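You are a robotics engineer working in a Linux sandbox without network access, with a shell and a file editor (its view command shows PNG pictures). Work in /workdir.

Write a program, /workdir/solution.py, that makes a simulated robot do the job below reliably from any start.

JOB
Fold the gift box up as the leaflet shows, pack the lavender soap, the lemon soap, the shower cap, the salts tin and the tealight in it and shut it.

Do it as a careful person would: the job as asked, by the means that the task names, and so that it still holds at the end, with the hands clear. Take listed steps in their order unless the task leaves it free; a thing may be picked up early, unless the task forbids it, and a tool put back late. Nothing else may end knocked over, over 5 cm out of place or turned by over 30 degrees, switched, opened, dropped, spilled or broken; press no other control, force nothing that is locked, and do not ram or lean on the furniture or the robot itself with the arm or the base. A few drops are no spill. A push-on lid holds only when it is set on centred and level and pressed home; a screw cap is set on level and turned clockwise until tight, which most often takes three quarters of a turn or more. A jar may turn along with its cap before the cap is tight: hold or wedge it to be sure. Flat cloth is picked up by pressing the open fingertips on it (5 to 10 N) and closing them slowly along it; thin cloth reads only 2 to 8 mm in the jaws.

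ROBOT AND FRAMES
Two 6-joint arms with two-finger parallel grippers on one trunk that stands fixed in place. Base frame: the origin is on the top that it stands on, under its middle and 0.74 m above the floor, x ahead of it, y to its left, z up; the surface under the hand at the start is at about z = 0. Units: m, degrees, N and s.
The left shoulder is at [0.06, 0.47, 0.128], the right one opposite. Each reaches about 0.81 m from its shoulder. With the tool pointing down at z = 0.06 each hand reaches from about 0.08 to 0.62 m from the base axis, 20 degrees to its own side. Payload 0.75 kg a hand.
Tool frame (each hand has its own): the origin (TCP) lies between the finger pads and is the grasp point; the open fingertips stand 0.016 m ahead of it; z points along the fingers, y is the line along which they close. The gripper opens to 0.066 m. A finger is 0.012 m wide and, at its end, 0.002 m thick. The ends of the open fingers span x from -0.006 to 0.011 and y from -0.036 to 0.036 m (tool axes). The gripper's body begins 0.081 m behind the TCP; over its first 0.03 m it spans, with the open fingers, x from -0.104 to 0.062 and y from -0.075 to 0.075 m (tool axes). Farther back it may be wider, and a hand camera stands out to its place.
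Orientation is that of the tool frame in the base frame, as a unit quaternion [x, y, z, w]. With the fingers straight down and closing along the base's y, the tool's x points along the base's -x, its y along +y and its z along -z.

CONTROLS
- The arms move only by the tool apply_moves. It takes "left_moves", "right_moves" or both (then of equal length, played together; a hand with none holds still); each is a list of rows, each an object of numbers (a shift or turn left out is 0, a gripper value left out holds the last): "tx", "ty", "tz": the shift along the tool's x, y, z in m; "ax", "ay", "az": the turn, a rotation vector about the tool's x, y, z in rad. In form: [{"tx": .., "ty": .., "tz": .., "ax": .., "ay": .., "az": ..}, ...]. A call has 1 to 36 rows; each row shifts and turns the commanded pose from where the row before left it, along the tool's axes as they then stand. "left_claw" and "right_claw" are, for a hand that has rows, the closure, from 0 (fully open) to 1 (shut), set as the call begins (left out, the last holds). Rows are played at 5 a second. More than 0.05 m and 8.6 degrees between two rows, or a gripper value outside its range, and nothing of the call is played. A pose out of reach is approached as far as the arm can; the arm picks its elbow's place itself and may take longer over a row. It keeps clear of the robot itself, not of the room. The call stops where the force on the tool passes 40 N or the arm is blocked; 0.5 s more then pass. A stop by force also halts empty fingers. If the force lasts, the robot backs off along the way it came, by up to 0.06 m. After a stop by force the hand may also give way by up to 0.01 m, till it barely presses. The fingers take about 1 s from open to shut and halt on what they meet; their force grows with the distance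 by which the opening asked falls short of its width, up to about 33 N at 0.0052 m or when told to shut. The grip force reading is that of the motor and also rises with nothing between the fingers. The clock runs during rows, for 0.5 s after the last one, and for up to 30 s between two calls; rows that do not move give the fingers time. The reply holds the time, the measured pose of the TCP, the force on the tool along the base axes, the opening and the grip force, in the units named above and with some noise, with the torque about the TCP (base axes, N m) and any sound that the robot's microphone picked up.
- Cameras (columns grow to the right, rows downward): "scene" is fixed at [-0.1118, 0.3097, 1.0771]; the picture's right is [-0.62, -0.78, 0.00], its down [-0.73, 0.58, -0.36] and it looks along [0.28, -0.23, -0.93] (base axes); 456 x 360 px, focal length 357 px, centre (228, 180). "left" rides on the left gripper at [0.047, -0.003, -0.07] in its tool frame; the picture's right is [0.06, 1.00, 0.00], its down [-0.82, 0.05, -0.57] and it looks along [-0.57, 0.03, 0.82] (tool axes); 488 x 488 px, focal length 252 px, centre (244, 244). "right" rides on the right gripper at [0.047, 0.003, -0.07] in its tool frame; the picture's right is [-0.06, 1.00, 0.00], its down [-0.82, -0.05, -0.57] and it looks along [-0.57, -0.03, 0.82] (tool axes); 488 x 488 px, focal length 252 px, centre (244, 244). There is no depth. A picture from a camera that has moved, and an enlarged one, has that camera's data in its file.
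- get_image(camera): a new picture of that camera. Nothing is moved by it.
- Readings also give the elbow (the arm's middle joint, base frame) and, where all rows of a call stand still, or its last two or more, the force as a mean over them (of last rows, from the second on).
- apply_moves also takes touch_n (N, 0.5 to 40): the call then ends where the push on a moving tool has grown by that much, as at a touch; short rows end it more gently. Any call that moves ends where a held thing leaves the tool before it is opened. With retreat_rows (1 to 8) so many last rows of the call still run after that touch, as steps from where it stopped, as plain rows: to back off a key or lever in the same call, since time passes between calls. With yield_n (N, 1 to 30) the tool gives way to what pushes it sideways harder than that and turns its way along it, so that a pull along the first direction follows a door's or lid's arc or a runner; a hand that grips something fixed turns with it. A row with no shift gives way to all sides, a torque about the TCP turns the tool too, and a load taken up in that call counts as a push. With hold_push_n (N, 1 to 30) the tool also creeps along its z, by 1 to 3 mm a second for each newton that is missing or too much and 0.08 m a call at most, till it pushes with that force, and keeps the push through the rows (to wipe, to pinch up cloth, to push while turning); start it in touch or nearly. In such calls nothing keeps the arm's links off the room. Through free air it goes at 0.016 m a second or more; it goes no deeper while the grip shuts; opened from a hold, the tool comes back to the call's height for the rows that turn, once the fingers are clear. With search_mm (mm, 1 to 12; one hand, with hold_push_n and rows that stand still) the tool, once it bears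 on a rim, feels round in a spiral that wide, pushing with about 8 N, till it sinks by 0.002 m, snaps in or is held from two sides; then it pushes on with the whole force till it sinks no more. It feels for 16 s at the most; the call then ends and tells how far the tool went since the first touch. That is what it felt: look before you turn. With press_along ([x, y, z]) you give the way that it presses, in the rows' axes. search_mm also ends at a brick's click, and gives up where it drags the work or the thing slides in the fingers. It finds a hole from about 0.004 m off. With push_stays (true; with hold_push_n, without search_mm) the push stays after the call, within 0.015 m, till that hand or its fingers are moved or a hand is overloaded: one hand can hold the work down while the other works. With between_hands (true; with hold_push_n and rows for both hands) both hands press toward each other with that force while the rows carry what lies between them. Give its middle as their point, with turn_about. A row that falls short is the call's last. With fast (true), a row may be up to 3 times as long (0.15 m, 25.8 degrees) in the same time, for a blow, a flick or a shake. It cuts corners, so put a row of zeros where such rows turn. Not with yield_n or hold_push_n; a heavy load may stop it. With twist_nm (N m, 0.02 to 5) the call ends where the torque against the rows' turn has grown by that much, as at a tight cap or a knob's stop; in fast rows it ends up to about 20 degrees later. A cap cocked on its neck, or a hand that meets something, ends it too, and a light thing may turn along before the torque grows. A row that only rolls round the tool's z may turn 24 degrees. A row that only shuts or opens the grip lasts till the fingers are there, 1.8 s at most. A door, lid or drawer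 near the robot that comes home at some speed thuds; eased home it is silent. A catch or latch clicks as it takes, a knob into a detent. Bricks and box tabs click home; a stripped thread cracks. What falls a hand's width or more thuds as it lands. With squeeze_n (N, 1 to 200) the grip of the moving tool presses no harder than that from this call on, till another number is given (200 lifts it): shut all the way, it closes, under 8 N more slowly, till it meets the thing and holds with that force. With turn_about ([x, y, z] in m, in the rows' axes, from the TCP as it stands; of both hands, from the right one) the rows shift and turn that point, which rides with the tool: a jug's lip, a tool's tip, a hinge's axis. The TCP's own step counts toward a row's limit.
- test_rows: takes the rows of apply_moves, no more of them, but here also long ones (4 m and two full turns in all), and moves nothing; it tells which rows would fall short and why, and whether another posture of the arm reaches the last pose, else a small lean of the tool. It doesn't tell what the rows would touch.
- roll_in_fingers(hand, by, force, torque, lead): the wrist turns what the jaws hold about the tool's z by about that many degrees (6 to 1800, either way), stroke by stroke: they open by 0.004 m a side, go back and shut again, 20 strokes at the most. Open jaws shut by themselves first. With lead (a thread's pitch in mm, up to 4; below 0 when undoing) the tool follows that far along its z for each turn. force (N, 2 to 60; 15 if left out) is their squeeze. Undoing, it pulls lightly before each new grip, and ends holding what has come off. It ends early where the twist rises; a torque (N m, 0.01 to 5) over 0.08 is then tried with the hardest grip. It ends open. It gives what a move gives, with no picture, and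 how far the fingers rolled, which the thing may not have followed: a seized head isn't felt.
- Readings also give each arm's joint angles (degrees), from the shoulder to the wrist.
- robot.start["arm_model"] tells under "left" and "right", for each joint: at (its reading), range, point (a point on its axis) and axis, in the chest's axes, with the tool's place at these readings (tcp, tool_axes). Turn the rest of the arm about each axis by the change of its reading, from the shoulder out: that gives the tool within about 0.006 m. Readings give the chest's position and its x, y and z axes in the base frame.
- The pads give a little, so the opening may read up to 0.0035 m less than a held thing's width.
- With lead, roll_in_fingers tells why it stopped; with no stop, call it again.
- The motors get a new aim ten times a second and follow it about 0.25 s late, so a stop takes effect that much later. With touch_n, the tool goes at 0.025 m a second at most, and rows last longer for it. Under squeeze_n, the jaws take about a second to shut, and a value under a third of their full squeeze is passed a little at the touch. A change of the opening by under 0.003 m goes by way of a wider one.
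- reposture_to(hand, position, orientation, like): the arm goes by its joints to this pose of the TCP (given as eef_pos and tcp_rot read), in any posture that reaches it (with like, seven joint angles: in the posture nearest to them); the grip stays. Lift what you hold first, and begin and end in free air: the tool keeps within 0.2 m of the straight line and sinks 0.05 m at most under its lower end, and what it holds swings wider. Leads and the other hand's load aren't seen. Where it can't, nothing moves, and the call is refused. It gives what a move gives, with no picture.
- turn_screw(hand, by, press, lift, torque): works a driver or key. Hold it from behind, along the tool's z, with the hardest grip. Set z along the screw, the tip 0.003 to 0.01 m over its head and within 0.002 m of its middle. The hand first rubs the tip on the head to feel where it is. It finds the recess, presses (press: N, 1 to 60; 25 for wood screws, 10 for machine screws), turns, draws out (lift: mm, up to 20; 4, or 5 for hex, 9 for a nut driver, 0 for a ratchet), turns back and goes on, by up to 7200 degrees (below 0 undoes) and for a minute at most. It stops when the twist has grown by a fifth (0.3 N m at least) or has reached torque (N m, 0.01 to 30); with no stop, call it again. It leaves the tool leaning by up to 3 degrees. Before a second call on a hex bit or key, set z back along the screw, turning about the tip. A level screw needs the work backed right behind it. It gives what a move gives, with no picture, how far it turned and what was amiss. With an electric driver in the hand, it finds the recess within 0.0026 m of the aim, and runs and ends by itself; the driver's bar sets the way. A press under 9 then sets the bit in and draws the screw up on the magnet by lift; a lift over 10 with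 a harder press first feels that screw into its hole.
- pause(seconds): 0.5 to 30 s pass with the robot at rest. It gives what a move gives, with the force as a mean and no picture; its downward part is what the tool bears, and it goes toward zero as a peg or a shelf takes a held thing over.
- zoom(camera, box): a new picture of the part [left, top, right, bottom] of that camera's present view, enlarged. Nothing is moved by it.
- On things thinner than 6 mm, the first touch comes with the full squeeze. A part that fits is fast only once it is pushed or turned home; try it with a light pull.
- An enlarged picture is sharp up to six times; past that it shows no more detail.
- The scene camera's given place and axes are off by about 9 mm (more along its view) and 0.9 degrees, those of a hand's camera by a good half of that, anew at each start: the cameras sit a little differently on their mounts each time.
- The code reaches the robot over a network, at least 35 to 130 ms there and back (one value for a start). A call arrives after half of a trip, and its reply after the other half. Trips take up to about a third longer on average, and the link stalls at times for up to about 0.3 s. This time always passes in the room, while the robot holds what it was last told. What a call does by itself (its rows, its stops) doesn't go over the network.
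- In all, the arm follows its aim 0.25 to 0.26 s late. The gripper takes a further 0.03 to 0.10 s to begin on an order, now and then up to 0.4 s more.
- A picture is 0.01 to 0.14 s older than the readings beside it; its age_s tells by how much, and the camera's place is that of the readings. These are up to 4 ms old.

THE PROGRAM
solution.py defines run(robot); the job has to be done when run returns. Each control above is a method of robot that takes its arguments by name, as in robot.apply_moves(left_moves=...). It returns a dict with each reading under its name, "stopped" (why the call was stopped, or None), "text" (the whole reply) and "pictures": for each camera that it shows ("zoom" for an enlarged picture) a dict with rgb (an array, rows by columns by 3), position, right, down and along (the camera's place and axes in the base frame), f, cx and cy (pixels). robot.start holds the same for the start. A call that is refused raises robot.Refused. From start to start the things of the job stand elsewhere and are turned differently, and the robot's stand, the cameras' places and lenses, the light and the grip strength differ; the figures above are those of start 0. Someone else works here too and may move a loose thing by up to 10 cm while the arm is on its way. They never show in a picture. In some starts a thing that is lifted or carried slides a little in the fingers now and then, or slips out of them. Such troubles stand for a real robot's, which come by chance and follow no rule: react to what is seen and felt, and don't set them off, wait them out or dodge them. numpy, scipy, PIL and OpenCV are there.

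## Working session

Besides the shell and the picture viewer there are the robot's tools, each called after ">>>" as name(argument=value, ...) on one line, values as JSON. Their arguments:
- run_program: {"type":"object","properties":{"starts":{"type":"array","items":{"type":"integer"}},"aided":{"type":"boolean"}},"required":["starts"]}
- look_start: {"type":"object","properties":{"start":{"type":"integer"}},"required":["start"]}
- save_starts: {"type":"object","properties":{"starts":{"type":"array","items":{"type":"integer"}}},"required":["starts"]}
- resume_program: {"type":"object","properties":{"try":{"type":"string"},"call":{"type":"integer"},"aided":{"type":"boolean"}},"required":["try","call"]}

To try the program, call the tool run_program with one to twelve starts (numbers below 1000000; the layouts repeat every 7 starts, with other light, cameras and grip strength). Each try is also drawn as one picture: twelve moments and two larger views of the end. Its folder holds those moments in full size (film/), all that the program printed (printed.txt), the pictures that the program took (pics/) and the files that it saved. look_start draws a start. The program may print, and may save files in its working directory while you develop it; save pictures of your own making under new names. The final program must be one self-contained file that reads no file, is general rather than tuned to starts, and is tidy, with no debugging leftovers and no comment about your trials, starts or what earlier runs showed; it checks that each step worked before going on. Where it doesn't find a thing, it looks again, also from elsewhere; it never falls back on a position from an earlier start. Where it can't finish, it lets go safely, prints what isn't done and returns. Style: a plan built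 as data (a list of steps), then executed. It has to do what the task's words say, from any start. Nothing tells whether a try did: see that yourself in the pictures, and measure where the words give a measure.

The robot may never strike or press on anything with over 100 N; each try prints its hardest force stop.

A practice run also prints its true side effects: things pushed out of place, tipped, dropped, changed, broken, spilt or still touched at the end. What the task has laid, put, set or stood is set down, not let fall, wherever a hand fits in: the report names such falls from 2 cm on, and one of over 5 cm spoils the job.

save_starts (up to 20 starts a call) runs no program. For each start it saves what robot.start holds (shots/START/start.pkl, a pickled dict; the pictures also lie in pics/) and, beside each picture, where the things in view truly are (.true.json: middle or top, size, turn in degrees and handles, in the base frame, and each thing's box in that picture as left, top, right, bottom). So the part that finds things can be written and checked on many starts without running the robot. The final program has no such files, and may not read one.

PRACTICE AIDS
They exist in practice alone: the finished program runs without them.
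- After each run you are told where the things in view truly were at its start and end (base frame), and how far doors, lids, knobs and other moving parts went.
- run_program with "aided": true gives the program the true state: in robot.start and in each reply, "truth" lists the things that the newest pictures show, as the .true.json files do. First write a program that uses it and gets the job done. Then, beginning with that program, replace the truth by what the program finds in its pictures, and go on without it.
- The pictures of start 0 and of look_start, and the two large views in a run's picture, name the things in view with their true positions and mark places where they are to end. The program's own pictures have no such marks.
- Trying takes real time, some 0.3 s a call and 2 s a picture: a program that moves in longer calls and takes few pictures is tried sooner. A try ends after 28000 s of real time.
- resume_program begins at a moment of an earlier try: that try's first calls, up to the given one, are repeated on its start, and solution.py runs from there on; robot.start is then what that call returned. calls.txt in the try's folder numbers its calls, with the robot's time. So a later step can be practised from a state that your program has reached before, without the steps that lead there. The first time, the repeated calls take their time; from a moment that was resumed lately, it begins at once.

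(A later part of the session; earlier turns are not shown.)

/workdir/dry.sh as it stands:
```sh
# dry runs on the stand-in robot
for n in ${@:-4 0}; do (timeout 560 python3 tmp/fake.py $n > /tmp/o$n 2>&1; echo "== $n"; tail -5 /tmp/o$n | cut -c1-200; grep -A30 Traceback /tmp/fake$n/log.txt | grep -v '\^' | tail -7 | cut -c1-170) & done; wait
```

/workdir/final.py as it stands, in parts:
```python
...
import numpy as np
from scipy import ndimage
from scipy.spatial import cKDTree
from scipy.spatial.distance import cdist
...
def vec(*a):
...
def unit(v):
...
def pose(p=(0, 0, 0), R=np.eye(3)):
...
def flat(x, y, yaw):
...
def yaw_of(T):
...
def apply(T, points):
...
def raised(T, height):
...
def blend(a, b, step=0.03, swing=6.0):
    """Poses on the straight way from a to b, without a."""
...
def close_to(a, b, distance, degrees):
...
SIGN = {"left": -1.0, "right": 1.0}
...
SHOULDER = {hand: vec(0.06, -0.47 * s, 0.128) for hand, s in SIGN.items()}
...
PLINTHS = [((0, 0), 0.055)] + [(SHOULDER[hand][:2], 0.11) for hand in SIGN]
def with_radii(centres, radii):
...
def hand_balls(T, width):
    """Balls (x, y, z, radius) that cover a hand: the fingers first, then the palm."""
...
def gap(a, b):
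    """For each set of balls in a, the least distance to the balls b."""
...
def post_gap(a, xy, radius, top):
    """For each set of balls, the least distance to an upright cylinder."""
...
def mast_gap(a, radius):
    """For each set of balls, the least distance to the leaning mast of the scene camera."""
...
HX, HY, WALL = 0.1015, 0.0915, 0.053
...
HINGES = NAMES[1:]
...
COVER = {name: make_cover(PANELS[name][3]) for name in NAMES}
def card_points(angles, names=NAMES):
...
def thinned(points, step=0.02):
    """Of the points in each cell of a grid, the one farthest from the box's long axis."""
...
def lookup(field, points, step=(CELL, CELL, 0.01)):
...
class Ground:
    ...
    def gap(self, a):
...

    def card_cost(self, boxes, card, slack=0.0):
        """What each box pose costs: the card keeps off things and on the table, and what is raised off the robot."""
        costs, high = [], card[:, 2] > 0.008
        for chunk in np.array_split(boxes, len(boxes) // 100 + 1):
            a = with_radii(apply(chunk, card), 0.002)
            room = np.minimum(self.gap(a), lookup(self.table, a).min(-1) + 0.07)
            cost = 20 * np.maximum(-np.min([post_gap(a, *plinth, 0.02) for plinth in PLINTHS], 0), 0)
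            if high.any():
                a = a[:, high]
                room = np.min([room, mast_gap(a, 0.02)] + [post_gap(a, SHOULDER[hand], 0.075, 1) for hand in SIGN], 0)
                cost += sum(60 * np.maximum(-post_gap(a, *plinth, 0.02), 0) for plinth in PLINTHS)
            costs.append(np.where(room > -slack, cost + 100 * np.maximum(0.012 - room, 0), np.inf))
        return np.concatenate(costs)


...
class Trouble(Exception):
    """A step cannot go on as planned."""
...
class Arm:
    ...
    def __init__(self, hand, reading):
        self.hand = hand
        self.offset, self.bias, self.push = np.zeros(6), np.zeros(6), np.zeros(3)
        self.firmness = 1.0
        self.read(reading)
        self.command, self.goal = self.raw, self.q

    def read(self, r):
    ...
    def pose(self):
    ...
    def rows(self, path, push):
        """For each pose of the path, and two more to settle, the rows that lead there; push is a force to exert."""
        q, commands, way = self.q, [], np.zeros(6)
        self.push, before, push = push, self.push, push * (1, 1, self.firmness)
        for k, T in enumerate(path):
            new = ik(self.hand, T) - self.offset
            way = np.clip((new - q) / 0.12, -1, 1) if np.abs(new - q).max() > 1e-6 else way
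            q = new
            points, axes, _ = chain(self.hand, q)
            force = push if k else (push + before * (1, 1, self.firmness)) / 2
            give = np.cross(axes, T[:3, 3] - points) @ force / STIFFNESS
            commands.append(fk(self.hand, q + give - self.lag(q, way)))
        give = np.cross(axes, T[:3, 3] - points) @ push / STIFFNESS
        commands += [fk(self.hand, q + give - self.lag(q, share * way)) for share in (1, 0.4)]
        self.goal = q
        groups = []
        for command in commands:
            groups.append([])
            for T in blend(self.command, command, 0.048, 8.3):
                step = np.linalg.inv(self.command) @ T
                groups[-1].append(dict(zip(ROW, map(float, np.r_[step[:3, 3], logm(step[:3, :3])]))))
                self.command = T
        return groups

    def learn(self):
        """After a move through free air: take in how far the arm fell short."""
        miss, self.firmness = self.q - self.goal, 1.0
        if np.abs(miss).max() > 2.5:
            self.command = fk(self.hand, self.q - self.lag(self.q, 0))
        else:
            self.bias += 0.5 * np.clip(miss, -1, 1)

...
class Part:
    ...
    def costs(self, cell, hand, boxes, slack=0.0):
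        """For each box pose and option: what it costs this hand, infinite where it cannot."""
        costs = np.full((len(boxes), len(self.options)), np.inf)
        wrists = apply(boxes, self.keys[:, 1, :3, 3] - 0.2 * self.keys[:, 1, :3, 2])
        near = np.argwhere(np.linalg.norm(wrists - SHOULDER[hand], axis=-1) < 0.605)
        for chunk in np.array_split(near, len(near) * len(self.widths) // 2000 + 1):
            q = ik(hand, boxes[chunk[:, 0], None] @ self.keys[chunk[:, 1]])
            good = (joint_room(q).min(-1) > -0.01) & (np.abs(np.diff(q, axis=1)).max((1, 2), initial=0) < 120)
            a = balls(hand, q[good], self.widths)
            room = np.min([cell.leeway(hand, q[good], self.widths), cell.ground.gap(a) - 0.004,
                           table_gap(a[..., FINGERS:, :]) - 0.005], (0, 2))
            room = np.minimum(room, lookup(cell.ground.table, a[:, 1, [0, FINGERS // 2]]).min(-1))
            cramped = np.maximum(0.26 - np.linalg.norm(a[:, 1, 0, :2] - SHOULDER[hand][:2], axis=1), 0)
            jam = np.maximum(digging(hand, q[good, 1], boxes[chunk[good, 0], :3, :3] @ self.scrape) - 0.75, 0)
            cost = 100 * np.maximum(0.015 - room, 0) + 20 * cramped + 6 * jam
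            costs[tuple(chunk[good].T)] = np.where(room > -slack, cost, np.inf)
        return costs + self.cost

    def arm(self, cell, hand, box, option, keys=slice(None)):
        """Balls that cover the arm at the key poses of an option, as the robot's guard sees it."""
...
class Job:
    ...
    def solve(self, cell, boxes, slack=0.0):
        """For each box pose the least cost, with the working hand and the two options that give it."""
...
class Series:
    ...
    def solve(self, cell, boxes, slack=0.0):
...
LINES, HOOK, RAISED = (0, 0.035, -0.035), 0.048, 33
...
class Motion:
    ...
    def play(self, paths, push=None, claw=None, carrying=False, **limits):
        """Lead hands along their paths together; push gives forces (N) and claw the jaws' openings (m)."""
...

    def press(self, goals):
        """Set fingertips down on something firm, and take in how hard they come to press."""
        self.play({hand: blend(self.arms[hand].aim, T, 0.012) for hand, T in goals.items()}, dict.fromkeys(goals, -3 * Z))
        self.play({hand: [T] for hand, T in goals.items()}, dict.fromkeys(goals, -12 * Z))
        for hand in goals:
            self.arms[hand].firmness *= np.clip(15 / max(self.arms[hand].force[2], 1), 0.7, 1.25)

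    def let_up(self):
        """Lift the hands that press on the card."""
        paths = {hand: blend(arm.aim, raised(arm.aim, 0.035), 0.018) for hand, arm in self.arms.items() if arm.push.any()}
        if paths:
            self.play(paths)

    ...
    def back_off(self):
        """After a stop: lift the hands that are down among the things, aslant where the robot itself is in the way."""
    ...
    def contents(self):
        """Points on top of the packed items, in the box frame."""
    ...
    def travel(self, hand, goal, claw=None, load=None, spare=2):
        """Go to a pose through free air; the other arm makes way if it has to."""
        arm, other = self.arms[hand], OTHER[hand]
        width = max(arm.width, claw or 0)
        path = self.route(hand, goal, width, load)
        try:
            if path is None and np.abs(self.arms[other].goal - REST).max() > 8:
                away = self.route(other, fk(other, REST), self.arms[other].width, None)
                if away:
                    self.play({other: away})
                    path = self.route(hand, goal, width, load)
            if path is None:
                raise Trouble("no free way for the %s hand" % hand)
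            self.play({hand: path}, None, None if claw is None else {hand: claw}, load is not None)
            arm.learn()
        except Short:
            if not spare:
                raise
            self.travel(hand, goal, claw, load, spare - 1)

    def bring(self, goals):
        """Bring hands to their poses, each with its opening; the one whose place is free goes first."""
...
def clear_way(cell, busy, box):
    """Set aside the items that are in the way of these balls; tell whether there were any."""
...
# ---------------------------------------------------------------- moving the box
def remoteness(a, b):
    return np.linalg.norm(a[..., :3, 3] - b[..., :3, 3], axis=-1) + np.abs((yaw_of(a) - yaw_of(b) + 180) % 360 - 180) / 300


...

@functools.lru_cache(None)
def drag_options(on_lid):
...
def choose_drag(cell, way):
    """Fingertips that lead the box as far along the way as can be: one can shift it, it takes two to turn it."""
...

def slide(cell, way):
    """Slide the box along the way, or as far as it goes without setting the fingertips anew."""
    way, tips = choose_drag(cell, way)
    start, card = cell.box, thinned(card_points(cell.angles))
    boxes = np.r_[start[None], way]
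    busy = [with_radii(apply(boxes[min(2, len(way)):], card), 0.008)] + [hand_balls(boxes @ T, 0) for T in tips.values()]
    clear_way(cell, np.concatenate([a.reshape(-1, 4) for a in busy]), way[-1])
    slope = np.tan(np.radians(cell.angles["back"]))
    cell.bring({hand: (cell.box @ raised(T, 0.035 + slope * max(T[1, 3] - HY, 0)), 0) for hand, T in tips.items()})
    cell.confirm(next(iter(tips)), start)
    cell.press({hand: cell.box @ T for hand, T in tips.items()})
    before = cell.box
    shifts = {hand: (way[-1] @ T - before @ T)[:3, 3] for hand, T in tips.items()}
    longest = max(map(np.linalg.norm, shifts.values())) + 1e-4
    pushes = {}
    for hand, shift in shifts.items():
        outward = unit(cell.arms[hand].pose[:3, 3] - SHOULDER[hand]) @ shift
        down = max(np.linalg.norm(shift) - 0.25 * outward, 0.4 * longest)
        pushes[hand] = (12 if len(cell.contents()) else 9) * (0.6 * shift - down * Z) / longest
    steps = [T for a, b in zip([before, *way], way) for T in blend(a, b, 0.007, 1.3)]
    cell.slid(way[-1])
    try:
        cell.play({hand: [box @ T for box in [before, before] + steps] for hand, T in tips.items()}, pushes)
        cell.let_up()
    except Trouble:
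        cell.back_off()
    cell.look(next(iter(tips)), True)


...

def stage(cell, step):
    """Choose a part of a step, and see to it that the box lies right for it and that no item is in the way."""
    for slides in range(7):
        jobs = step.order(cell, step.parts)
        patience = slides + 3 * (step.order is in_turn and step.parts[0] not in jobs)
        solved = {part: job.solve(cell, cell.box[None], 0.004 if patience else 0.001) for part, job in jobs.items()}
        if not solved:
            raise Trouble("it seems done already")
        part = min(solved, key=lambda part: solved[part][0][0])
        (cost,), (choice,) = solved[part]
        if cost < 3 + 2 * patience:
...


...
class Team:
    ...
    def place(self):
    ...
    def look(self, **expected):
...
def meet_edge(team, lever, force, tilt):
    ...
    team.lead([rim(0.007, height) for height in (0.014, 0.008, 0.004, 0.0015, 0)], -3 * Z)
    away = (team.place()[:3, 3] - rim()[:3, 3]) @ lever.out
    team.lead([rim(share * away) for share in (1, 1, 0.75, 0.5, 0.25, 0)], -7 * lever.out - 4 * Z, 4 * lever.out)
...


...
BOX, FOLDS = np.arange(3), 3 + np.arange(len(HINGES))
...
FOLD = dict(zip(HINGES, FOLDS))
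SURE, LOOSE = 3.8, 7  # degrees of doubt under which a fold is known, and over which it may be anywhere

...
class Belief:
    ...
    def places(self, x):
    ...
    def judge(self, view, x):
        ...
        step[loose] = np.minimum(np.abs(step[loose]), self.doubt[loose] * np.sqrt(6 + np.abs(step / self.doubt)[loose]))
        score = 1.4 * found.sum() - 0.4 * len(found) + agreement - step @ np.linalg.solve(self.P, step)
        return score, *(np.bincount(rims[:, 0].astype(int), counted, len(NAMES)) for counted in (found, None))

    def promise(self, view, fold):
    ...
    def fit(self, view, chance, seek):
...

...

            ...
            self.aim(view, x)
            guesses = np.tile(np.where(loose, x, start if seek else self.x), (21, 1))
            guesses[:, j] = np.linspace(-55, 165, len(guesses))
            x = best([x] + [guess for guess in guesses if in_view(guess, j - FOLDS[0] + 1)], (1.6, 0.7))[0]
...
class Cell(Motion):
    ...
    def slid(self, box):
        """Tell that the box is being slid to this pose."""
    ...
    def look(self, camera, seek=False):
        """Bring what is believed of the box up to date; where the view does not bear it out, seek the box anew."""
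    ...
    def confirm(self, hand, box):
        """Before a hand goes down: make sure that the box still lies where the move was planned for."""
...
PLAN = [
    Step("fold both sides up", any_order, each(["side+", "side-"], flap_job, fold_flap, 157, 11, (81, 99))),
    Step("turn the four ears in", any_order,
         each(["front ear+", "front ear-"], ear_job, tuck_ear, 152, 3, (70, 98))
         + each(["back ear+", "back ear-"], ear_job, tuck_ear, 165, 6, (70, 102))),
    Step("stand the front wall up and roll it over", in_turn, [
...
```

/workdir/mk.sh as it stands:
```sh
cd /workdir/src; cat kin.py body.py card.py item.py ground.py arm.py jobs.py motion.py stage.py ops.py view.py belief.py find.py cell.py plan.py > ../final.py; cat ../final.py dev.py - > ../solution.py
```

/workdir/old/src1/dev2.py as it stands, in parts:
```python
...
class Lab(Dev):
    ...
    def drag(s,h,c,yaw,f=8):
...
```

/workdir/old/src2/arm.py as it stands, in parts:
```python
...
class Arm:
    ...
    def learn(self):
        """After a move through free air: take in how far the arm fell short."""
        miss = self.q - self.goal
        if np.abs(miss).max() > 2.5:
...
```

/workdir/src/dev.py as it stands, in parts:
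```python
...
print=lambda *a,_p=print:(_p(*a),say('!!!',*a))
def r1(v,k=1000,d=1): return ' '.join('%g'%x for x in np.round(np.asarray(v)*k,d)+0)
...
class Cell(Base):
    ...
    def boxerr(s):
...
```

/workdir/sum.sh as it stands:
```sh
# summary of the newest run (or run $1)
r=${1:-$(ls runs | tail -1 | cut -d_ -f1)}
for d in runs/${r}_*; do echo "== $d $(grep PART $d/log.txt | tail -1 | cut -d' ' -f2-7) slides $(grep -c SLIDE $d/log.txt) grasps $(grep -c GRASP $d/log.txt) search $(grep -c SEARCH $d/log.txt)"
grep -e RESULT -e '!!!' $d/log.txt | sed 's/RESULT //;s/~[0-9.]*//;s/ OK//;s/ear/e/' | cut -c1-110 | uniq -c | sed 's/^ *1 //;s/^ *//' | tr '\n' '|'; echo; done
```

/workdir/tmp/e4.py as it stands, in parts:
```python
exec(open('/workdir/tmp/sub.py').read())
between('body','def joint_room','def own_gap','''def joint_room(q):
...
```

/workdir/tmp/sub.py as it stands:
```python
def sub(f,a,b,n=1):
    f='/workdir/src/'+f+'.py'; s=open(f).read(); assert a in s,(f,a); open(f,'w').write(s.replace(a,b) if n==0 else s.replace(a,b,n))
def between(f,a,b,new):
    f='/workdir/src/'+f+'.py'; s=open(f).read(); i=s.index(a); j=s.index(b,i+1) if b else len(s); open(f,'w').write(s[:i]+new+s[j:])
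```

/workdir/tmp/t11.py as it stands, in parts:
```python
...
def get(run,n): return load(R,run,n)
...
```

```bash
cd /workdir && cat > tmp/e5.py <<'E'
exec(open('/workdir/tmp/sub.py').read())
sub('kin','from scipy import ndimage\n','from scipy import ndimage, sparse\nfrom scipy.sparse.csgraph import dijkstra\n')
# folds rest within a range
sub('belief','SURE, LOOSE =','WIDEST = vec(*[145 if name.startswith("side") else 120 for name in HINGES])  # no crease stays bent farther\nSURE, LOOSE =')
sub('belief','''        score = 1.4 * found.sum() - 0.4 * len(found) + agreement - step @ np.linalg.solve(self.P, step)
''','''        score = 1.4 * found.sum() - 0.4 * len(found) + agreement - step @ np.linalg.solve(self.P, step)
        score -= 20 * np.maximum(np.maximum(x[FOLDS] - WIDEST, -70 - x[FOLDS]), 0).sum()
''')
sub('belief','''(21, 1))
            guesses[:, j] = np.linspace(-55, 165, len(guesses))''','''(18, 1))
            guesses[:, j] = np.linspace(-55, WIDEST[j - FOLDS[0]] - 3, len(guesses))''')
# contact height
sub('arm','self.firmness = 1.0\n        self.read','self.rise = 0.0\n        self.read')
sub('arm','self.push, before, push = push, self.push, push * (1, 1, self.firmness)','self.push, before = push, self.push')
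sub('arm','(push + before * (1, 1, self.firmness)) / 2','(push + before) / 2')
sub('arm','blend(self.command, command, 0.048, 8.3)','blend(self.command, raised(command, self.rise), 0.048, 8.3)')
sub('arm','miss, self.firmness = self.q - self.goal, 1.0','miss = self.q - self.goal')
sub('arm','''    def learn(self):''','''    def bear(self, least=0.0):
        """The fingertips stand on something firm: take the height at which they do for the one they were sent to."""
        self.rise = np.clip((self.pose - self.aim)[2, 3], least, 0.005)

    def learn(self):''')
between('motion','    def press(self, goals):','    def let_up','''    def press(self, goals):
        """Set fingertips down on something firm, lightly at first."""
        for force, least in ((3, 0), (12, -0.003)):
            self.play({hand: blend(self.arms[hand].aim, T, 0.012) for hand, T in goals.items()}, dict.fromkeys(goals, -force * Z))
            for hand in goals:
                self.arms[hand].bear(least)

''')
sub('motion','''        width = max(arm.width, claw or 0)
''','''        width, arm.rise = max(arm.width, claw or 0), 0.0
''')
sub('ops','''    away = (team.place()''','''    if team.cell.arms[team.hand].force[2] > 13:
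        team.cell.arms[team.hand].bear()
    away = (team.place()''')
sub('jobs','''            cost = 100 * np.maximum(0.015 - room, 0) + 20 * cramped + 6 * jam''','''            stretched = np.maximum(50 - q[good, 1, 2], 0)
            cost = 100 * np.maximum(0.015 - room, 0) + 20 * cramped + stretched / 20 + 6 * jam''')
between('ground','    def card_cost',None,'''    def card_cost(self, boxes, card, slack=0.0, margin=0.0):
        """What each box pose costs: the card keeps off things and on the table, and what is raised off the robot."""
        costs, high = [], card[:, 2] > 0.008
        for chunk in np.array_split(boxes, len(boxes) // 100 + 1):
            a = with_radii(apply(chunk, card), 0.002)
            room = np.minimum(self.gap(a) - margin, lookup(self.table, a).min(-1) + 0.07)
            cost = 20 * np.maximum(-np.min([post_gap(a, *plinth, 0.02) for plinth in PLINTHS], 0), 0)
            if high.any():
                a = a[:, high]
                room = np.min([room, mast_gap(a, 0.02)] + [post_gap(a, SHOULDER[hand], 0.075, 1) for hand in SIGN], 0)
                cost += sum(100 * np.maximum(-post_gap(a, *plinth, 0.02), 0) for plinth in PLINTHS)
            costs.append(np.where(room > -slack, cost + 100 * np.maximum(0.012 - room, 0), np.inf))
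        return np.concatenate(costs)
''')
between('stage','def remoteness','@functools.lru_cache','''class Stations:
    """Poses that the box can be slid to, the easiest first, by ways that keep well off other things."""

    def __init__(self, cell):
        yaw, card = yaw_of(cell.box), thinned(card_points(cell.angles))
        headings = 180 * round(yaw / 180) + np.arange(-45, 46, 7.5) if cell.angles["back"] < RAISED else [yaw]
        grid = np.stack(np.meshgrid(np.arange(0.056, 0.42, 0.012), np.arange(-0.3, 0.301, 0.025), headings), -1)
        self.places = np.r_[[(*cell.box[:2, 3], yaw)], grid.reshape(-1, 3)]
        risk = cell.ground.card_cost(flat(*self.places.T), card, 0.12, 0.018)
        i, j = cKDTree(self.places / (0.012, 0.025, 7.5)).query_pairs(2.3, output_type="ndarray").T
        toll = np.linalg.norm((self.places[i] - self.places[j]) / (1, 1, 250), axis=1) * (8 + 8 * (risk[i] ** 2 + risk[j] ** 2))
        effort, self.before = dijkstra(sparse.csr_matrix((toll + 1e-6, (i, j)), (len(risk),) * 2), False, 0, True)
        self.order = np.argsort(effort)[1:np.isfinite(effort).sum()]
        self.boxes, self.effort = flat(*self.places[self.order].T), effort[self.order]

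    def way(self, k):
        """The box's poses on the way to one of them."""
        stops = [self.order[k]]
        while stops[0]:
            stops.insert(0, self.before[stops[0]])
        boxes = flat(*self.places[stops].T)
        return np.array([T for a, b in zip(boxes, boxes[1:]) for T in blend(a, b, 0.013, 2.6)])


''')
between('stage','def slide(cell','def stage(','''def drag(cell, hands, way):
    """Lead the box along a stretch of its way with the fingertips that stand on it."""
    before = cell.box
    tips = {hand: np.linalg.inv(before) @ cell.arms[hand].aim for hand in hands}
    shifts = {hand: (way[-1] @ T - before @ T)[:3, 3] for hand, T in tips.items()}
    longest = max(map(np.linalg.norm, shifts.values())) + 1e-4
    pushes = {}
    for hand, shift in shifts.items():
        outward = unit(cell.arms[hand].pose[:3, 3] - SHOULDER[hand]) @ shift
        down = max(np.linalg.norm(shift) - 0.25 * outward, 0.5 * longest)
        pushes[hand] = (12 if len(cell.contents()) else 9) * (0.6 * shift - down * Z) / longest
    steps = [T for a, b in zip([before, *way], way) for T in blend(a, b, 0.007, 1.3)]
    cell.slid(way[-1])
    cell.play({hand: [box @ T for box in [before, before] + steps] for hand, T in tips.items()}, pushes)


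def slide(cell, way):
    """Slide the box along the way, or as far as it goes without setting the fingertips anew; look between the stretches."""
    way, tips = choose_drag(cell, way)
    start, card = cell.box, thinned(card_points(cell.angles))
    boxes = np.r_[start[None], way]
    busy = [with_radii(apply(boxes[min(2, len(way)):], card), 0.008)] + [hand_balls(boxes @ T, 0) for T in tips.values()]
    clear_way(cell, np.concatenate([a.reshape(-1, 4) for a in busy]), way[-1])
    slope = np.tan(np.radians(cell.angles["back"]))
    cell.bring({hand: (cell.box @ raised(T, 0.035 + slope * max(T[1, 3] - HY, 0)), 0) for hand, T in tips.items()})
    cell.confirm(next(iter(tips)), start)
    cell.press({hand: cell.box @ T for hand, T in tips.items()})
    try:
        for k, stretch in enumerate(np.array_split(way, len(way) // 7 + 1)):
            if k:
                cell.look("scene")
                if not close_to(cell.box, stretch[0], 0.035, 10):
                    break
            drag(cell, tips, stretch if len(tips) > 1 else pose(stretch[:, :3, 3], cell.box[:3, :3]))
        cell.let_up()
    except Trouble:
        cell.back_off()
    cell.look(next(iter(tips)), True)


def best_station(cell, jobs):
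    """A way to a pose of the box that suits the first job that can be done at all, and if possible the others."""
    stations = Stations(cell)
    boxes, effort = stations.boxes, stations.effort
    for job in jobs.values():
        costs = np.full(len(boxes), np.inf)
        for k in range(0, len(boxes), 150):
            if np.sort(costs)[7] < effort[k] + 0.3:
                break
            costs[k:k + 150] = job.solve(cell, boxes[k:k + 150])[0] + effort[k:k + 150]
        best = np.argsort(costs)[:min(40, np.isfinite(costs).sum())]
        if len(best):
            later = sum(0.5 * np.minimum(other.solve(cell, boxes[best])[0], 3)
                        for other in jobs.values() if other is not job)
            return stations.way(best[np.argmin(costs[best] + later)])
    raise Trouble("no place for the box from which to go on")


''')
E
python3 tmp/e5.py && sh mk.sh </dev/null && cat > tmp/t13.py <<'E'
from t11 import *
import time,builtins; print=builtins.print
for run,n,step in (('083_start0',254,2),('083_start5',199,1),('083_start2',246,1)):
    c=get(run,n); card=thinned(card_points(c.angles))
    if run=='083_start2': c.angles['back ear-']=87
    print(run,c.boxerr(),{k:round(v) for k,v in c.angles.items() if abs(v)>5})
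    t=time.time(); st=PLAN[step]; jobs=st.order(c,st.parts); way=best_station(c,jobs); print('time',time.time()-t)
    a=with_radii(apply(way,card),0.002); cup=np.linalg.norm(a[...,:2]-(0.32,-0.11),axis=-1).min(1)-0.02; h=a[:,card[:,2]>0.008]
    for T,g,u,m in list(zip(way,c.ground.gap(a),cup,mast_gap(h,0.02)))[::2]: print('  ',r1(T[:2,3],d=0),round(yaw_of(T)),'gap',r1([g,u,m],d=0))
    w,tips=choose_drag(c,way); print(len(w),len(way))
E
cd tmp && python3 t13.py
```

```text
083_start0 box 84 106 169 {'side+': 87, 'front ear+': 89, 'back ear+': -26, 'side-': 83, 'front ear-': 86, 'back ear-': 88}
time 5.187622547149658
   79 95 168 gap 108 129 40
   68 75 165 gap 108 153 43
   68 50 165 gap 110 157 41
   68 25 165 gap 113 150 35
   68 0 165 gap 113 144 29
   68 -25 165 gap 113 137 22
11 11
083_start5 box 122 160 152 {'side+': 96, 'front ear+': -36, 'back ear+': -36, 'side-': 85, 'front ear-': 87, 'back ear-': 88}
time 4.599740743637085
   117 151 153 gap 43 151 75
   108 134 156 gap 58 146 64
   92 125 158 gap 79 156 49
   84 108 162 gap 104 145 45
   72 92 165 gap 121 148 38
   56 75 165 gap 143 165 28
11 11
083_start2 box 126 196 168 {'side+': 91, 'front ear+': -20, 'back ear+': -25, 'side-': 85, 'front ear-': 88, 'back ear-': 87}
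time 4.9011077880859375
   119 189 169 gap 78 92 65
   104 175 172 gap 78 91 54
   96 158 172 gap 84 97 48
   84 142 172 gap 90 105 47
   68 125 172 gap 108 119 52
   60 108 172 gap 113 127 50
12 12
```

```bash
cd /workdir && python3 - <<'E'
exec(open('/workdir/tmp/sub.py').read())
sub('stage','''yaw, card = yaw_of(cell.box), thinned(card_points(cell.angles))
        headings''','''yaw, card = yaw_of(cell.box), thinned(np.r_[card_points(cell.angles), COVER["floor"] + 0.02 * Z])
        headings''')
E
sh mk.sh </dev/null; cd tmp && python3 t13.py
```

```text
083_start0 box 84 106 169 {'side+': 87, 'front ear+': 89, 'back ear+': -26, 'side-': 83, 'front ear-': 86, 'back ear-': 88}
time 5.03215479850769
   88 115 167 gap 93 120 47
   100 125 162 gap 68 127 56
   116 125 158 gap 38 132 58
6 6
083_start5 box 122 160 152 {'side+': 96, 'front ear+': -36, 'back ear+': -36, 'side-': 85, 'front ear-': 87, 'back ear-': 88}
time 5.190821409225464
   116 157 154 gap 43 151 78
   104 150 158 gap 68 145 70
   88 150 162 gap 94 140 65
   76 142 168 gap 118 132 59
   68 125 172 gap 108 119 50
9 9
083_start2 box 126 196 168 {'side+': 91, 'front ear+': -20, 'back ear+': -25, 'side-': 85, 'front ear-': 88, 'back ear-': 87}
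time 4.826695680618286
   119 189 169 gap 78 92 65
   104 175 172 gap 78 91 54
   88 158 172 gap 93 105 54
   68 150 172 gap 112 123 64
   60 133 178 gap 96 110 51
10 10
```

```bash
cd /workdir/tmp && cat > t14.py <<'E'
from t11 import *
import time,builtins; print=builtins.print
for run,n in (('083_start0',254),('083_start5',199),('083_start2',246)):
    c=get(run,n); print(run,c.boxerr())
    c.angles=dict.fromkeys(c.angles,0.0); c.angles.update({'side+':88,'side-':88,'front ear+':-20,'back ear+':-20,'front ear-':-20,'back ear-':-20})
    for st in PLAN[1:4]:
        for part in st.parts:
            S_=Stations(c); job=part.job(c,part); k=np.flatnonzero(S_.effort<25)[::3]; costs=job.solve(c,S_.boxes[k])[0]; y=S_.boxes[k,1,3]
            out=[]
            for m in (y>0.07,y<=0.07):
                j=np.argmin(np.where(m,costs+0.3*S_.effort[k],np.inf)); out.append('%s cost %.1f eff %.1f'%(r1(S_.places[S_.order[k[j]]]*(1000,1000,1),1,0),costs[j],S_.effort[k[j]]))
            print('  %-12s'%part.name,' | '.join(out))
            if part.name=='front': c.angles.update(dict(front=50,top=48,inner=8) if part.dwell else dict(front=89,top=81,inner=99))
            else: c.angles[part.name]=88 if part.name!='flap' else 66
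E
timeout 570 python3 t14.py
```

```text
083_start0 box 84 106 169
  front ear+   80 100 165 cost 1.3 eff 1.1 | 80 50 165 cost 0.8 eff 5.7
  front ear-   104 150 158 cost 0.6 eff 1.4 | 92 50 158 cost 0.9 eff 4.1
  back ear+    80 225 172 cost 1.0 eff 2.0 | 164 -75 172 cost 0.4 eff 9.1
  back ear-    80 125 172 cost 0.6 eff 0.7 | 164 0 172 cost 0.3 eff 3.7
  front        116 100 158 cost 2.4 eff 1.3 | 176 50 172 cost 0.8 eff 3.2
  front        128 100 150 cost 1.4 eff 1.6 | 176 50 172 cost 0.8 eff 2.6
  wing+        188 75 165 cost 0.9 eff 2.2 | 188 50 165 cost 0.8 eff 2.5
  wing-        68 125 158 cost 1.2 eff 1.1 | 176 25 172 cost 0.8 eff 2.6
  flap         164 175 180 cost 0.4 eff 1.9 | 164 50 135 cost 1.1 eff 2.6
083_start5 box 122 160 152
  front ear+   56 125 180 cost 1.1 eff 1.6 | 164 0 172 cost 0.2 eff 6.8
  front ear-   116 150 150 cost 0.6 eff 0.1 | 116 50 150 cost 0.9 eff 4.4
  back ear+    80 225 165 cost 0.9 eff 1.1 | 152 -75 165 cost 0.4 eff 7.6
  back ear-    128 125 165 cost 0.5 eff 0.7 | 176 0 165 cost 0.1 eff 2.2
  front        140 100 150 cost 1.7 eff 0.9 | 188 25 165 cost 0.8 eff 2.2
  front        164 75 150 cost 1.2 eff 1.0 | 176 25 165 cost 0.8 eff 1.7
  wing+        176 250 142 cost 0.9 eff 1.3 | 200 50 158 cost 0.9 eff 1.5
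  wing-        200 75 165 cost 0.6 eff 1.9 | 224 50 158 cost 0.5 eff 2.1
  flap         188 200 172 cost 0.4 eff 1.7 | 188 50 150 cost 1.0 eff 1.4
083_start2 box 126 196 168
  front ear+   68 125 180 cost 1.3 eff 1.3 | 92 50 165 cost 0.8 eff 4.6
  front ear-   128 200 165 cost 0.7 eff 0.1 | 164 0 180 cost 0.2 eff 7.7
  back ear+    80 225 172 cost 0.9 eff 0.7 | 164 -50 172 cost 0.4 eff 7.2
  back ear-    128 150 165 cost 0.6 eff 0.5 | 164 0 172 cost 0.3 eff 2.4
  front        188 75 165 cost 1.1 eff 1.9 | 188 25 172 cost 0.8 eff 2.3
  front        176 100 158 cost 1.2 eff 1.4 | 176 25 165 cost 0.8 eff 1.9
  wing+        188 275 142 cost 0.9 eff 1.9 | 188 50 165 cost 0.8 eff 1.6
  wing-        200 75 165 cost 0.6 eff 1.9 | 188 50 165 cost 0.5 eff 1.8
  flap         164 200 180 cost 0.4 eff 1.2 | 188 50 150 cost 1.0 eff 2.4
```

```bash
cd /workdir && sh dry.sh 4 2 && grep -e SLIDE -e PART -e GRASP /tmp/fake2/log.txt | cut -c1-70 | head -50
```

```text
== 4
The box is folded, packed and shut.
ok sim 905 cpu 29.0
== 2
The box is folded, packed and shut.
ok sim 1076 cpu 51.8
GRASP tealight right to 230 -230
SLIDE to 116 250 150
SLIDE to 116 213 156
PART side- fold_flap 37 t55 real9 right box 115 218 155
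GRASP lemon soap right to 250 -310
SLIDE to 104 175 158
PART side+ fold_flap 83 t144 real14 left box 106 181 157
PART front ear- tuck_ear 110 t207 real15 left box 106 181 157
PART back ear- tuck_ear 125 t236 real16 right box 106 181 157
GRASP salts tin right to 310 -210
SLIDE to 84 158 162
SLIDE to 68 125 172
PART front ear+ tuck_ear 163 t319 real23 left box 71 131 171
SLIDE to 80 175 171
SLIDE to 80 225 171
PART back ear+ tuck_ear 190 t384 real26 left box 80 216 171
GRASP lavender soap right to 370 -330
GRASP tealight right to 390 -250
SLIDE to 108 158 165
SLIDE to 156 108 165
SLIDE to 188 75 165
PART front stand_front 251 t506 real36 left box 182 81 165
PART front roll_front 277 t554 real37 left box 182 81 165
GRASP salts tin right to 410 -170
PART wing- fold_flap 308 t607 real38 right box 182 81 165
PART wing+ fold_flap 337 t681 real39 right box 182 81 165
PART flap fold_flap 364 t736 real40 right box 182 81 165
PART lavender soap pack 386 t773 real40  box 182 81 165
GRASP lavender soap right to 221 34
PART lemon soap pack 401 t804 real41  box 182 81 165
GRASP lemon soap right to 134 55
SLIDE to 188 25 165
PART shower cap pack 422 t845 real43  box 187 33 165
GRASP shower cap right to 241 50
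PART salts tin pack 436 t873 real44  box 187 33 165
GRASP salts tin right to 179 56
PART tealight pack 449 t892 real44  box 187 33 165
GRASP tealight right to 135 81
SLIDE to 188 75 172
SLIDE to 200 100 172
PART back crease_back 478 t951 real50 left box 198 95 172
PART lid raise_lid 493 t983 real51 right box 198 95 172
PART lid tuck_lid 513 t1027 real51 right box 198 95 172
```

>>> run_program(starts=[9,12,14,8], aided=true)

```text
start 9: the program ran to its end; ended at 1592 s after 708 calls; force stops 1, the hardest at 40 N; side effects: none; picture: runs/084_start9/film.png
truly, at the start (base frame, m): gift box middle [0.076, 0.246, 0.002], turned 147.0 degrees; lavender soap middle [0.069, -0.32, 0.01], turned -84.0 degrees; gift box inside top [0.075, 0.245, 0.003], turned 147.0 degrees; lemon soap middle [0.124, -0.169, 0.01], turned 20.0 degrees; shower cap middle [0.216, -0.44, 0.009], turned -2.0 degrees; salts tin middle [0.205, -0.09, 0.01], turned -101.0 degrees; tealight middle [0.041, -0.141, 0.009], turned -80.0 degrees; leaflet middle [0.457, 0.246, 0.133], turned -92.0 degrees; gift box inner wall middle [0.172, 0.396, 0.002], turned to -0.0 degrees (shut 90.0, open 0.0); gift box left front ear middle [0.247, 0.276, 0.002], turned to -0.0 degrees (shut 90.0, open 0.0); gift box wall top middle [0.156, 0.371, 0.002], turned to -0.0 degrees (shut 90.0, open 0.0); gift box front wall middle [0.14, 0.346, 0.002], turned to -0.0 degrees (shut 90.0, open 0.0); socket cup middle [0.32, -0.11, 0.018], turned -98.0 degrees; gift box left side middle [0.184, 0.177, 0.002], turned to 0.0 degrees (shut 90.0, open 0.0)
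truly, at the end (base frame, m): leaflet middle [0.459, 0.246, 0.133], turned -91.0 degrees; gift box wall top middle [0.228, 0.204, 0.055], turned to 81.0 degrees (shut 90.0, open 0.0); gift box front wall middle [0.229, 0.207, 0.028], turned to 89.5 degrees (shut 90.0, open 0.0); gift box inner wall middle [0.227, 0.2, 0.03], turned to 98.2 degrees (shut 90.0, open 0.0); gift box lid flap middle [0.226, 0.196, 0.031], turned to 87.1 degrees (shut 90.0, open 0.0); gift box lid middle [0.207, 0.111, 0.054], turned to 92.6 degrees (shut 90.0, open 0.0); gift box left lid wing middle [0.3, 0.093, 0.033], turned to 96.0 degrees (shut 90.0, open 0.0); gift box left side middle [0.308, 0.095, 0.028], turned to 89.3 degrees (shut 90.0, open 0.0); socket cup middle [0.345, -0.111, 0.018], turned -117.0 degrees
truly, parts that move: gift box inner wall turns from 90 (shut) to 0 (open) degrees: -0 at the start, -0.7 to 109.6 on the way, 98.2 at the end; gift box left front ear turns from 90 (shut) to 0 (open) degrees: -0 at the start, -16.6 to 153.2 on the way, 89.6 at the end; gift box wall top turns from 90 (shut) to 0 (open) degrees: -0 at the start, -0 to 96.8 on the way, 81 at the end; gift box front wall turns from 90 (shut) to 0 (open) degrees: -0 at the start, -0.2 to 90.8 on the way, 89.5 at the end; gift box left side turns from 90 (shut) to 0 (open) degrees: 0 at the start, 0 to 142.1 on the way, 89.3 at the end; gift box left back ear turns from 90 (shut) to 0 (open) degrees: 0 at the start, -16.6 to 164.2 on the way, 90.1 at the end; gift box back wall turns from 90 (shut) to 0 (open) degrees: -0 at the start, -0.7 to 90.5 on the way, 87.7 at the end; gift box right side turns from 90 (shut) to 0 (open) degrees: 0 at the start, 0 to 151.2 on the way, 90.3 at the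 end
pack the five items: stopped in row 3 (right hand): the force on the tool passed its limit at 40 N (the readings are from after the stop); the commanded pose is now the measured one
The box is folded, packed and shut.

start 12: the program ran to its end; ended at 1332 s after 563 calls; force stops 0; side effects: none; picture: runs/084_start12/film.png
truly, at the start (base frame, m): gift box middle [0.124, 0.208, 0.002], turned 151.0 degrees; lavender soap middle [0.124, -0.231, 0.01], turned -55.0 degrees; gift box inside top [0.123, 0.206, 0.003], turned 151.0 degrees; lemon soap middle [0.263, -0.228, 0.01], turned -5.0 degrees; shower cap middle [0.236, -0.352, 0.009], turned 2.0 degrees; salts tin middle [0.196, -0.109, 0.01], turned -120.0 degrees; tealight middle [0.018, -0.215, 0.009], turned -128.0 degrees; gift box inner wall middle [0.21, 0.363, 0.002], turned to -0.0 degrees (shut 90.0, open 0.0); leaflet middle [0.462, 0.185, 0.133], turned -82.0 degrees; gift box wall top middle [0.196, 0.337, 0.002], turned to -0.0 degrees (shut 90.0, open 0.0); gift box left front ear middle [0.293, 0.249, 0.002], turned to -0.0 degrees (shut 90.0, open 0.0); gift box front wall middle [0.181, 0.311, 0.002], turned to -0.0 degrees (shut 90.0, open 0.0); socket cup middle [0.32, -0.11, 0.018], turned -98.0 degrees; gift box right front ear middle [0.069, 0.373, 0.002], turned to -0.0 degrees (shut 90.0, open 0.0); gift box left side middle [0.236, 0.146, 0.002], turned to 0.0 degrees (shut 90.0, open 0.0)
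truly, at the end (base frame, m): gift box middle [0.198, 0.01, 0.002], turned 145.0 degrees; leaflet middle [0.462, 0.185, 0.133], turned -82.0 degrees; socket cup middle [0.32, -0.11, 0.018], turned -98.0 degrees; gift box wall top middle [0.248, 0.083, 0.055], turned to 81.1 degrees (shut 90.0, open 0.0)
truly, parts that move: gift box inner wall turns from 90 (shut) to 0 (open) degrees: -0 at the start, -0 to 99.6 on the way, 98 at the end; gift box wall top turns from 90 (shut) to 0 (open) degrees: -0 at the start, -0 to 97 on the way, 81.1 at the end; gift box left front ear turns from 90 (shut) to 0 (open) degrees: -0 at the start, -17.1 to 154.3 on the way, 89.6 at the end; gift box front wall turns from 90 (shut) to 0 (open) degrees: -0 at the start, -0 to 91.1 on the way, 89.5 at the end; gift box right front ear turns from 90 (shut) to 0 (open) degrees: -0 at the start, -60.8 to 153.1 on the way, 89.6 at the end; gift box left side turns from 90 (shut) to 0 (open) degrees: 0 at the start, 0 to 142.4 on the way, 89.6 at the end; gift box left back ear turns from 90 (shut) to 0 (open) degrees: 0 at the start, -17.1 to 163.7 on the way, 89.8 at the end; gift box back wall turns from 90 (shut) to 0 (open) degrees: -0 at the start, -0.4 to 90.5 on the way, 87.7 at the end
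The box is folded, packed and shut.

start 14: the program ran to its end; ended at 1401 s after 620 calls; force stops 1, the hardest at 44 N; side effects: none; picture: runs/084_start14/film.png
truly, at the start (base frame, m): gift box middle [0.054, 0.174, 0.002], turned 177.0 degrees; lavender soap middle [-0.007, -0.293, 0.01], turned -89.0 degrees; gift box inside top [0.054, 0.172, 0.003], turned 177.0 degrees; lemon soap middle [0.235, -0.161, 0.01], turned 27.0 degrees; shower cap middle [0.214, -0.365, 0.009], turned -2.0 degrees; salts tin middle [0.139, -0.264, 0.01], turned -96.0 degrees; tealight middle [0.06, -0.262, 0.009], turned -76.0 degrees; leaflet middle [0.428, 0.255, 0.133], turned -89.0 degrees; gift box left front ear middle [0.187, 0.285, 0.002], turned to -0.0 degrees (shut 90.0, open 0.0); gift box inner wall middle [0.062, 0.351, 0.002], turned to -0.0 degrees (shut 90.0, open 0.0); gift box wall top middle [0.061, 0.322, 0.002], turned to -0.0 degrees (shut 90.0, open 0.0); gift box left side middle [0.182, 0.168, 0.002], turned to 0.0 degrees (shut 90.0, open 0.0); gift box front wall middle [0.059, 0.292, 0.002], turned to -0.0 degrees (shut 90.0, open 0.0)
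truly, at the end (base frame, m): leaflet middle [0.428, 0.255, 0.133], turned -89.0 degrees; gift box wall top middle [0.191, 0.164, 0.055], turned to 79.8 degrees (shut 90.0, open 0.0); gift box front wall middle [0.192, 0.167, 0.028], turned to 89.6 degrees (shut 90.0, open 0.0); gift box inner wall middle [0.191, 0.16, 0.03], turned to 99.3 degrees (shut 90.0, open 0.0); gift box lid flap middle [0.191, 0.156, 0.028], turned to 86.1 degrees (shut 90.0, open 0.0)
truly, parts that move: gift box left front ear turns from 90 (shut) to 0 (open) degrees: -0 at the start, -12.4 to 153.6 on the way, 89.6 at the end; gift box inner wall turns from 90 (shut) to 0 (open) degrees: -0 at the start, -0 to 109.8 on the way, 99.3 at the end; gift box wall top turns from 90 (shut) to 0 (open) degrees: -0 at the start, -0 to 97 on the way, 79.8 at the end; gift box left side turns from 90 (shut) to 0 (open) degrees: 0 at the start, 0 to 140.6 on the way, 89.5 at the end; gift box front wall turns from 90 (shut) to 0 (open) degrees: -0 at the start, -0.1 to 91.7 on the way, 89.6 at the end; gift box left back ear turns from 90 (shut) to 0 (open) degrees: 0 at the start, -12.4 to 164 on the way, 90.1 at the end; gift box left lid wing turns from 90 (shut) to 0 (open) degrees: 0 at the start, 0 to 161.3 on the way, 94.7 at the end; gift box back wall turns from 90 (shut) to 0 (open) degrees: -0 at the start, -0.2 to 90.5 on the way, 87.7 at the end
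fold the lid's wings and flap up: stopped in row 3 (left hand): the force on the tool passed its limit at 44 N (the readings are from after the stop); the commanded pose is now the measured one
The box is folded, packed and shut.

start 8: the program ran to its end; ended at 1328 s after 597 calls; force stops 0; side effects: none; picture: runs/084_start8/film.png
truly, at the start (base frame, m): gift box middle [0.151, -0.222, 0.002], turned 4.0 degrees; lavender soap middle [0.271, 0.378, 0.01], turned 110.0 degrees; gift box inside top [0.15, -0.22, 0.003], turned 4.0 degrees; lemon soap middle [0.108, 0.326, 0.01], turned -141.0 degrees; shower cap middle [0.199, 0.511, 0.009], turned 153.0 degrees; salts tin middle [0.151, 0.215, 0.01], turned 77.0 degrees; tealight middle [0.241, 0.302, 0.009], turned 86.0 degrees; gift box right front ear middle [0.287, -0.33, 0.002], turned to -0.0 degrees (shut 90.0, open 0.0); gift box inner wall middle [0.163, -0.399, 0.002], turned to -0.0 degrees (shut 90.0, open 0.0); gift box wall top middle [0.161, -0.37, 0.002], turned to -0.0 degrees (shut 90.0, open 0.0); gift box front wall middle [0.159, -0.34, 0.002], turned to -0.0 degrees (shut 90.0, open 0.0); gift box right side middle [0.278, -0.213, 0.002], turned to 0.0 degrees (shut 90.0, open 0.0); gift box left front ear middle [0.031, -0.348, 0.002], turned to -0.0 degrees (shut 90.0, open 0.0); gift box right back ear middle [0.27, -0.096, 0.002], turned to 0.0 degrees (shut 90.0, open 0.0); gift box lid flap middle [0.126, 0.117, 0.002], turned to 0.0 degrees (shut 90.0, open 0.0)
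truly, at the end (base frame, m): gift box right lid wing middle [0.215, -0.141, 0.045], turned to 94.2 degrees (shut 90.0, open 0.0); gift box right side middle [0.219, -0.146, 0.028], turned to 89.8 degrees (shut 90.0, open 0.0); gift box wall top middle [0.087, -0.172, 0.055], turned to 81.4 degrees (shut 90.0, open 0.0); gift box inner wall middle [0.089, -0.169, 0.029], turned to 97.7 degrees (shut 90.0, open 0.0)
truly, parts that move: gift box right front ear turns from 90 (shut) to 0 (open) degrees: -0 at the start, -27.9 to 152.9 on the way, 89.6 at the end; gift box inner wall turns from 90 (shut) to 0 (open) degrees: -0 at the start, -0 to 109.4 on the way, 97.7 at the end; gift box wall top turns from 90 (shut) to 0 (open) degrees: -0 at the start, -0 to 97.5 on the way, 81.4 at the end; gift box front wall turns from 90 (shut) to 0 (open) degrees: -0 at the start, -0 to 90.5 on the way, 89.5 at the end; gift box right side turns from 90 (shut) to 0 (open) degrees: 0 at the start, 0 to 146.3 on the way, 89.8 at the end; gift box left front ear turns from 90 (shut) to 0 (open) degrees: -0 at the start, -42.8 to 153 on the way, 89.6 at the end; gift box right back ear turns from 90 (shut) to 0 (open) degrees: 0 at the start, -27.8 to 163.8 on the way, 89.4 at the end; gift box lid flap turns from 90 (shut) to 0 (open) degrees: 0 at the start, -0.1 to 115 on the way, 91.5 at the end
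pack the five items: stopped in row 10 (left hand): the held thing left the tool; the commanded pose is now the measured one
The box is folded, packed and shut.
```

```bash
cd /workdir && sh sum.sh
```

```text
== runs/084_start12 lid tuck_lid 543 t1277 real1619 right slides 12 grasps 10 search 0
side- 84.2 84.6|side+ 92.4 92.5|front e- 88.8 88.7|back e- 88.6 88.4|front e+ 93.0 88.0|back e+ 87.7 87.4|front 51.2 51.3 top=48(37.4) inner=9(22.7)|front 92.7 89.5 top=81(80.9) inner=99(98.2)|wing+ 92.4 93.4|wing- 93.7 92.7|flap 66.5 65.2|back 22.7 22.1 lid=-1(-0.8)|lid 22.8 29.3 back=51(22.1)|lid 90.1 93.9 back=90(87.7)|!!! The box is folded, packed and shut.|
== runs/084_start14 lid tuck_lid 600 t1348 real1746 right slides 16 grasps 10 search 1
side- 83.6 83.6|side+ 92.4 92.5|front e- 87.9 88.1|back e- 87.3 86.9|front e+ 88.4 88.1|back e+ 88.4 86.2|front 50.7 51.4 top=45(31.4) inner=6(22.3)|front 93.3 89.6 top=82(79.6) inner=99(99.5)|!!! fold the lid's wings and flap up: stopped in row 3 (left hand): the force on the tool passed its limit at |wing+ 1.2 1.1 NOT DONE|wing+ 93.5 93.3|wing- 97.1 95.7|flap 65.5 64.6|back 18.5 0.0 lid=-0(-1.0)|lid 28.7 29.3 back=47(90.5)|lid 90.1 93.7 back=90(87.7)|!!! The box is folded, packed and shut.|
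== runs/084_start8 lid tuck_lid 576 t1271 real1639 left slides 14 grasps 8 search 1
side+ 86.2 86.8|side- 88.9 89.3|front e+ 87.7 87.7|back e+ 88.1 87.3|front e- 87.6 88.0|back e- 87.6 87.4|front 50.5 50.0 top=47(46.0) inner=4(6.6)|front 92.0 89.6 top=81(80.4) inner=99(98.7)|flap 67.4 65.4|wing- 88.9 88.2|wing+ 95.9 95.3|!!! pack the five items: stopped in row 10 (left hand): the held thing left the tool; the commanded pose is no|back 17.5 19.1 lid=-0(-1.1)|lid 31.8 32.6 back=47(90.5)|lid 85.4 85.8 back=88(87.1)|!!! The box is folded, packed and shut.|
== runs/084_start9 lid tuck_lid 688 t1540 real1986 right slides 17 grasps 12 search 2
side- 84.2 84.5|side+ 22.0 23.7 NOT DONE|side+ 23.2 23.8 NOT DONE|side+ 31.6 32.5 NOT DONE|side+ 97.2 97.8|back e- 88.5 88.1|front e+ 87.1 87.1|front e- 87.5 87.8|back e+ 87.8 87.5|front -2.4 -0.0 top=25(4.5) inner=-18(0.6) NOT DONE|front 50.2 51.3 top=48(44.3) inner=8(10.9)|front 91.9 89.5 top=81(80.4) inner=99(98.7)|wing+ 94.0 94.6|wing- 99.1 97.2|flap 69.8 68.1|!!! pack the five items: stopped in row 3 (right hand): the force on the tool passed its limit at 40 N (the re|back 19.4 19.7 lid=-1(-0.9)|lid 30.5 30.7 back=47(90.5)|lid 90.6 92.6 back=89(87.7)|!!! The box is folded, packed and shut.|
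```

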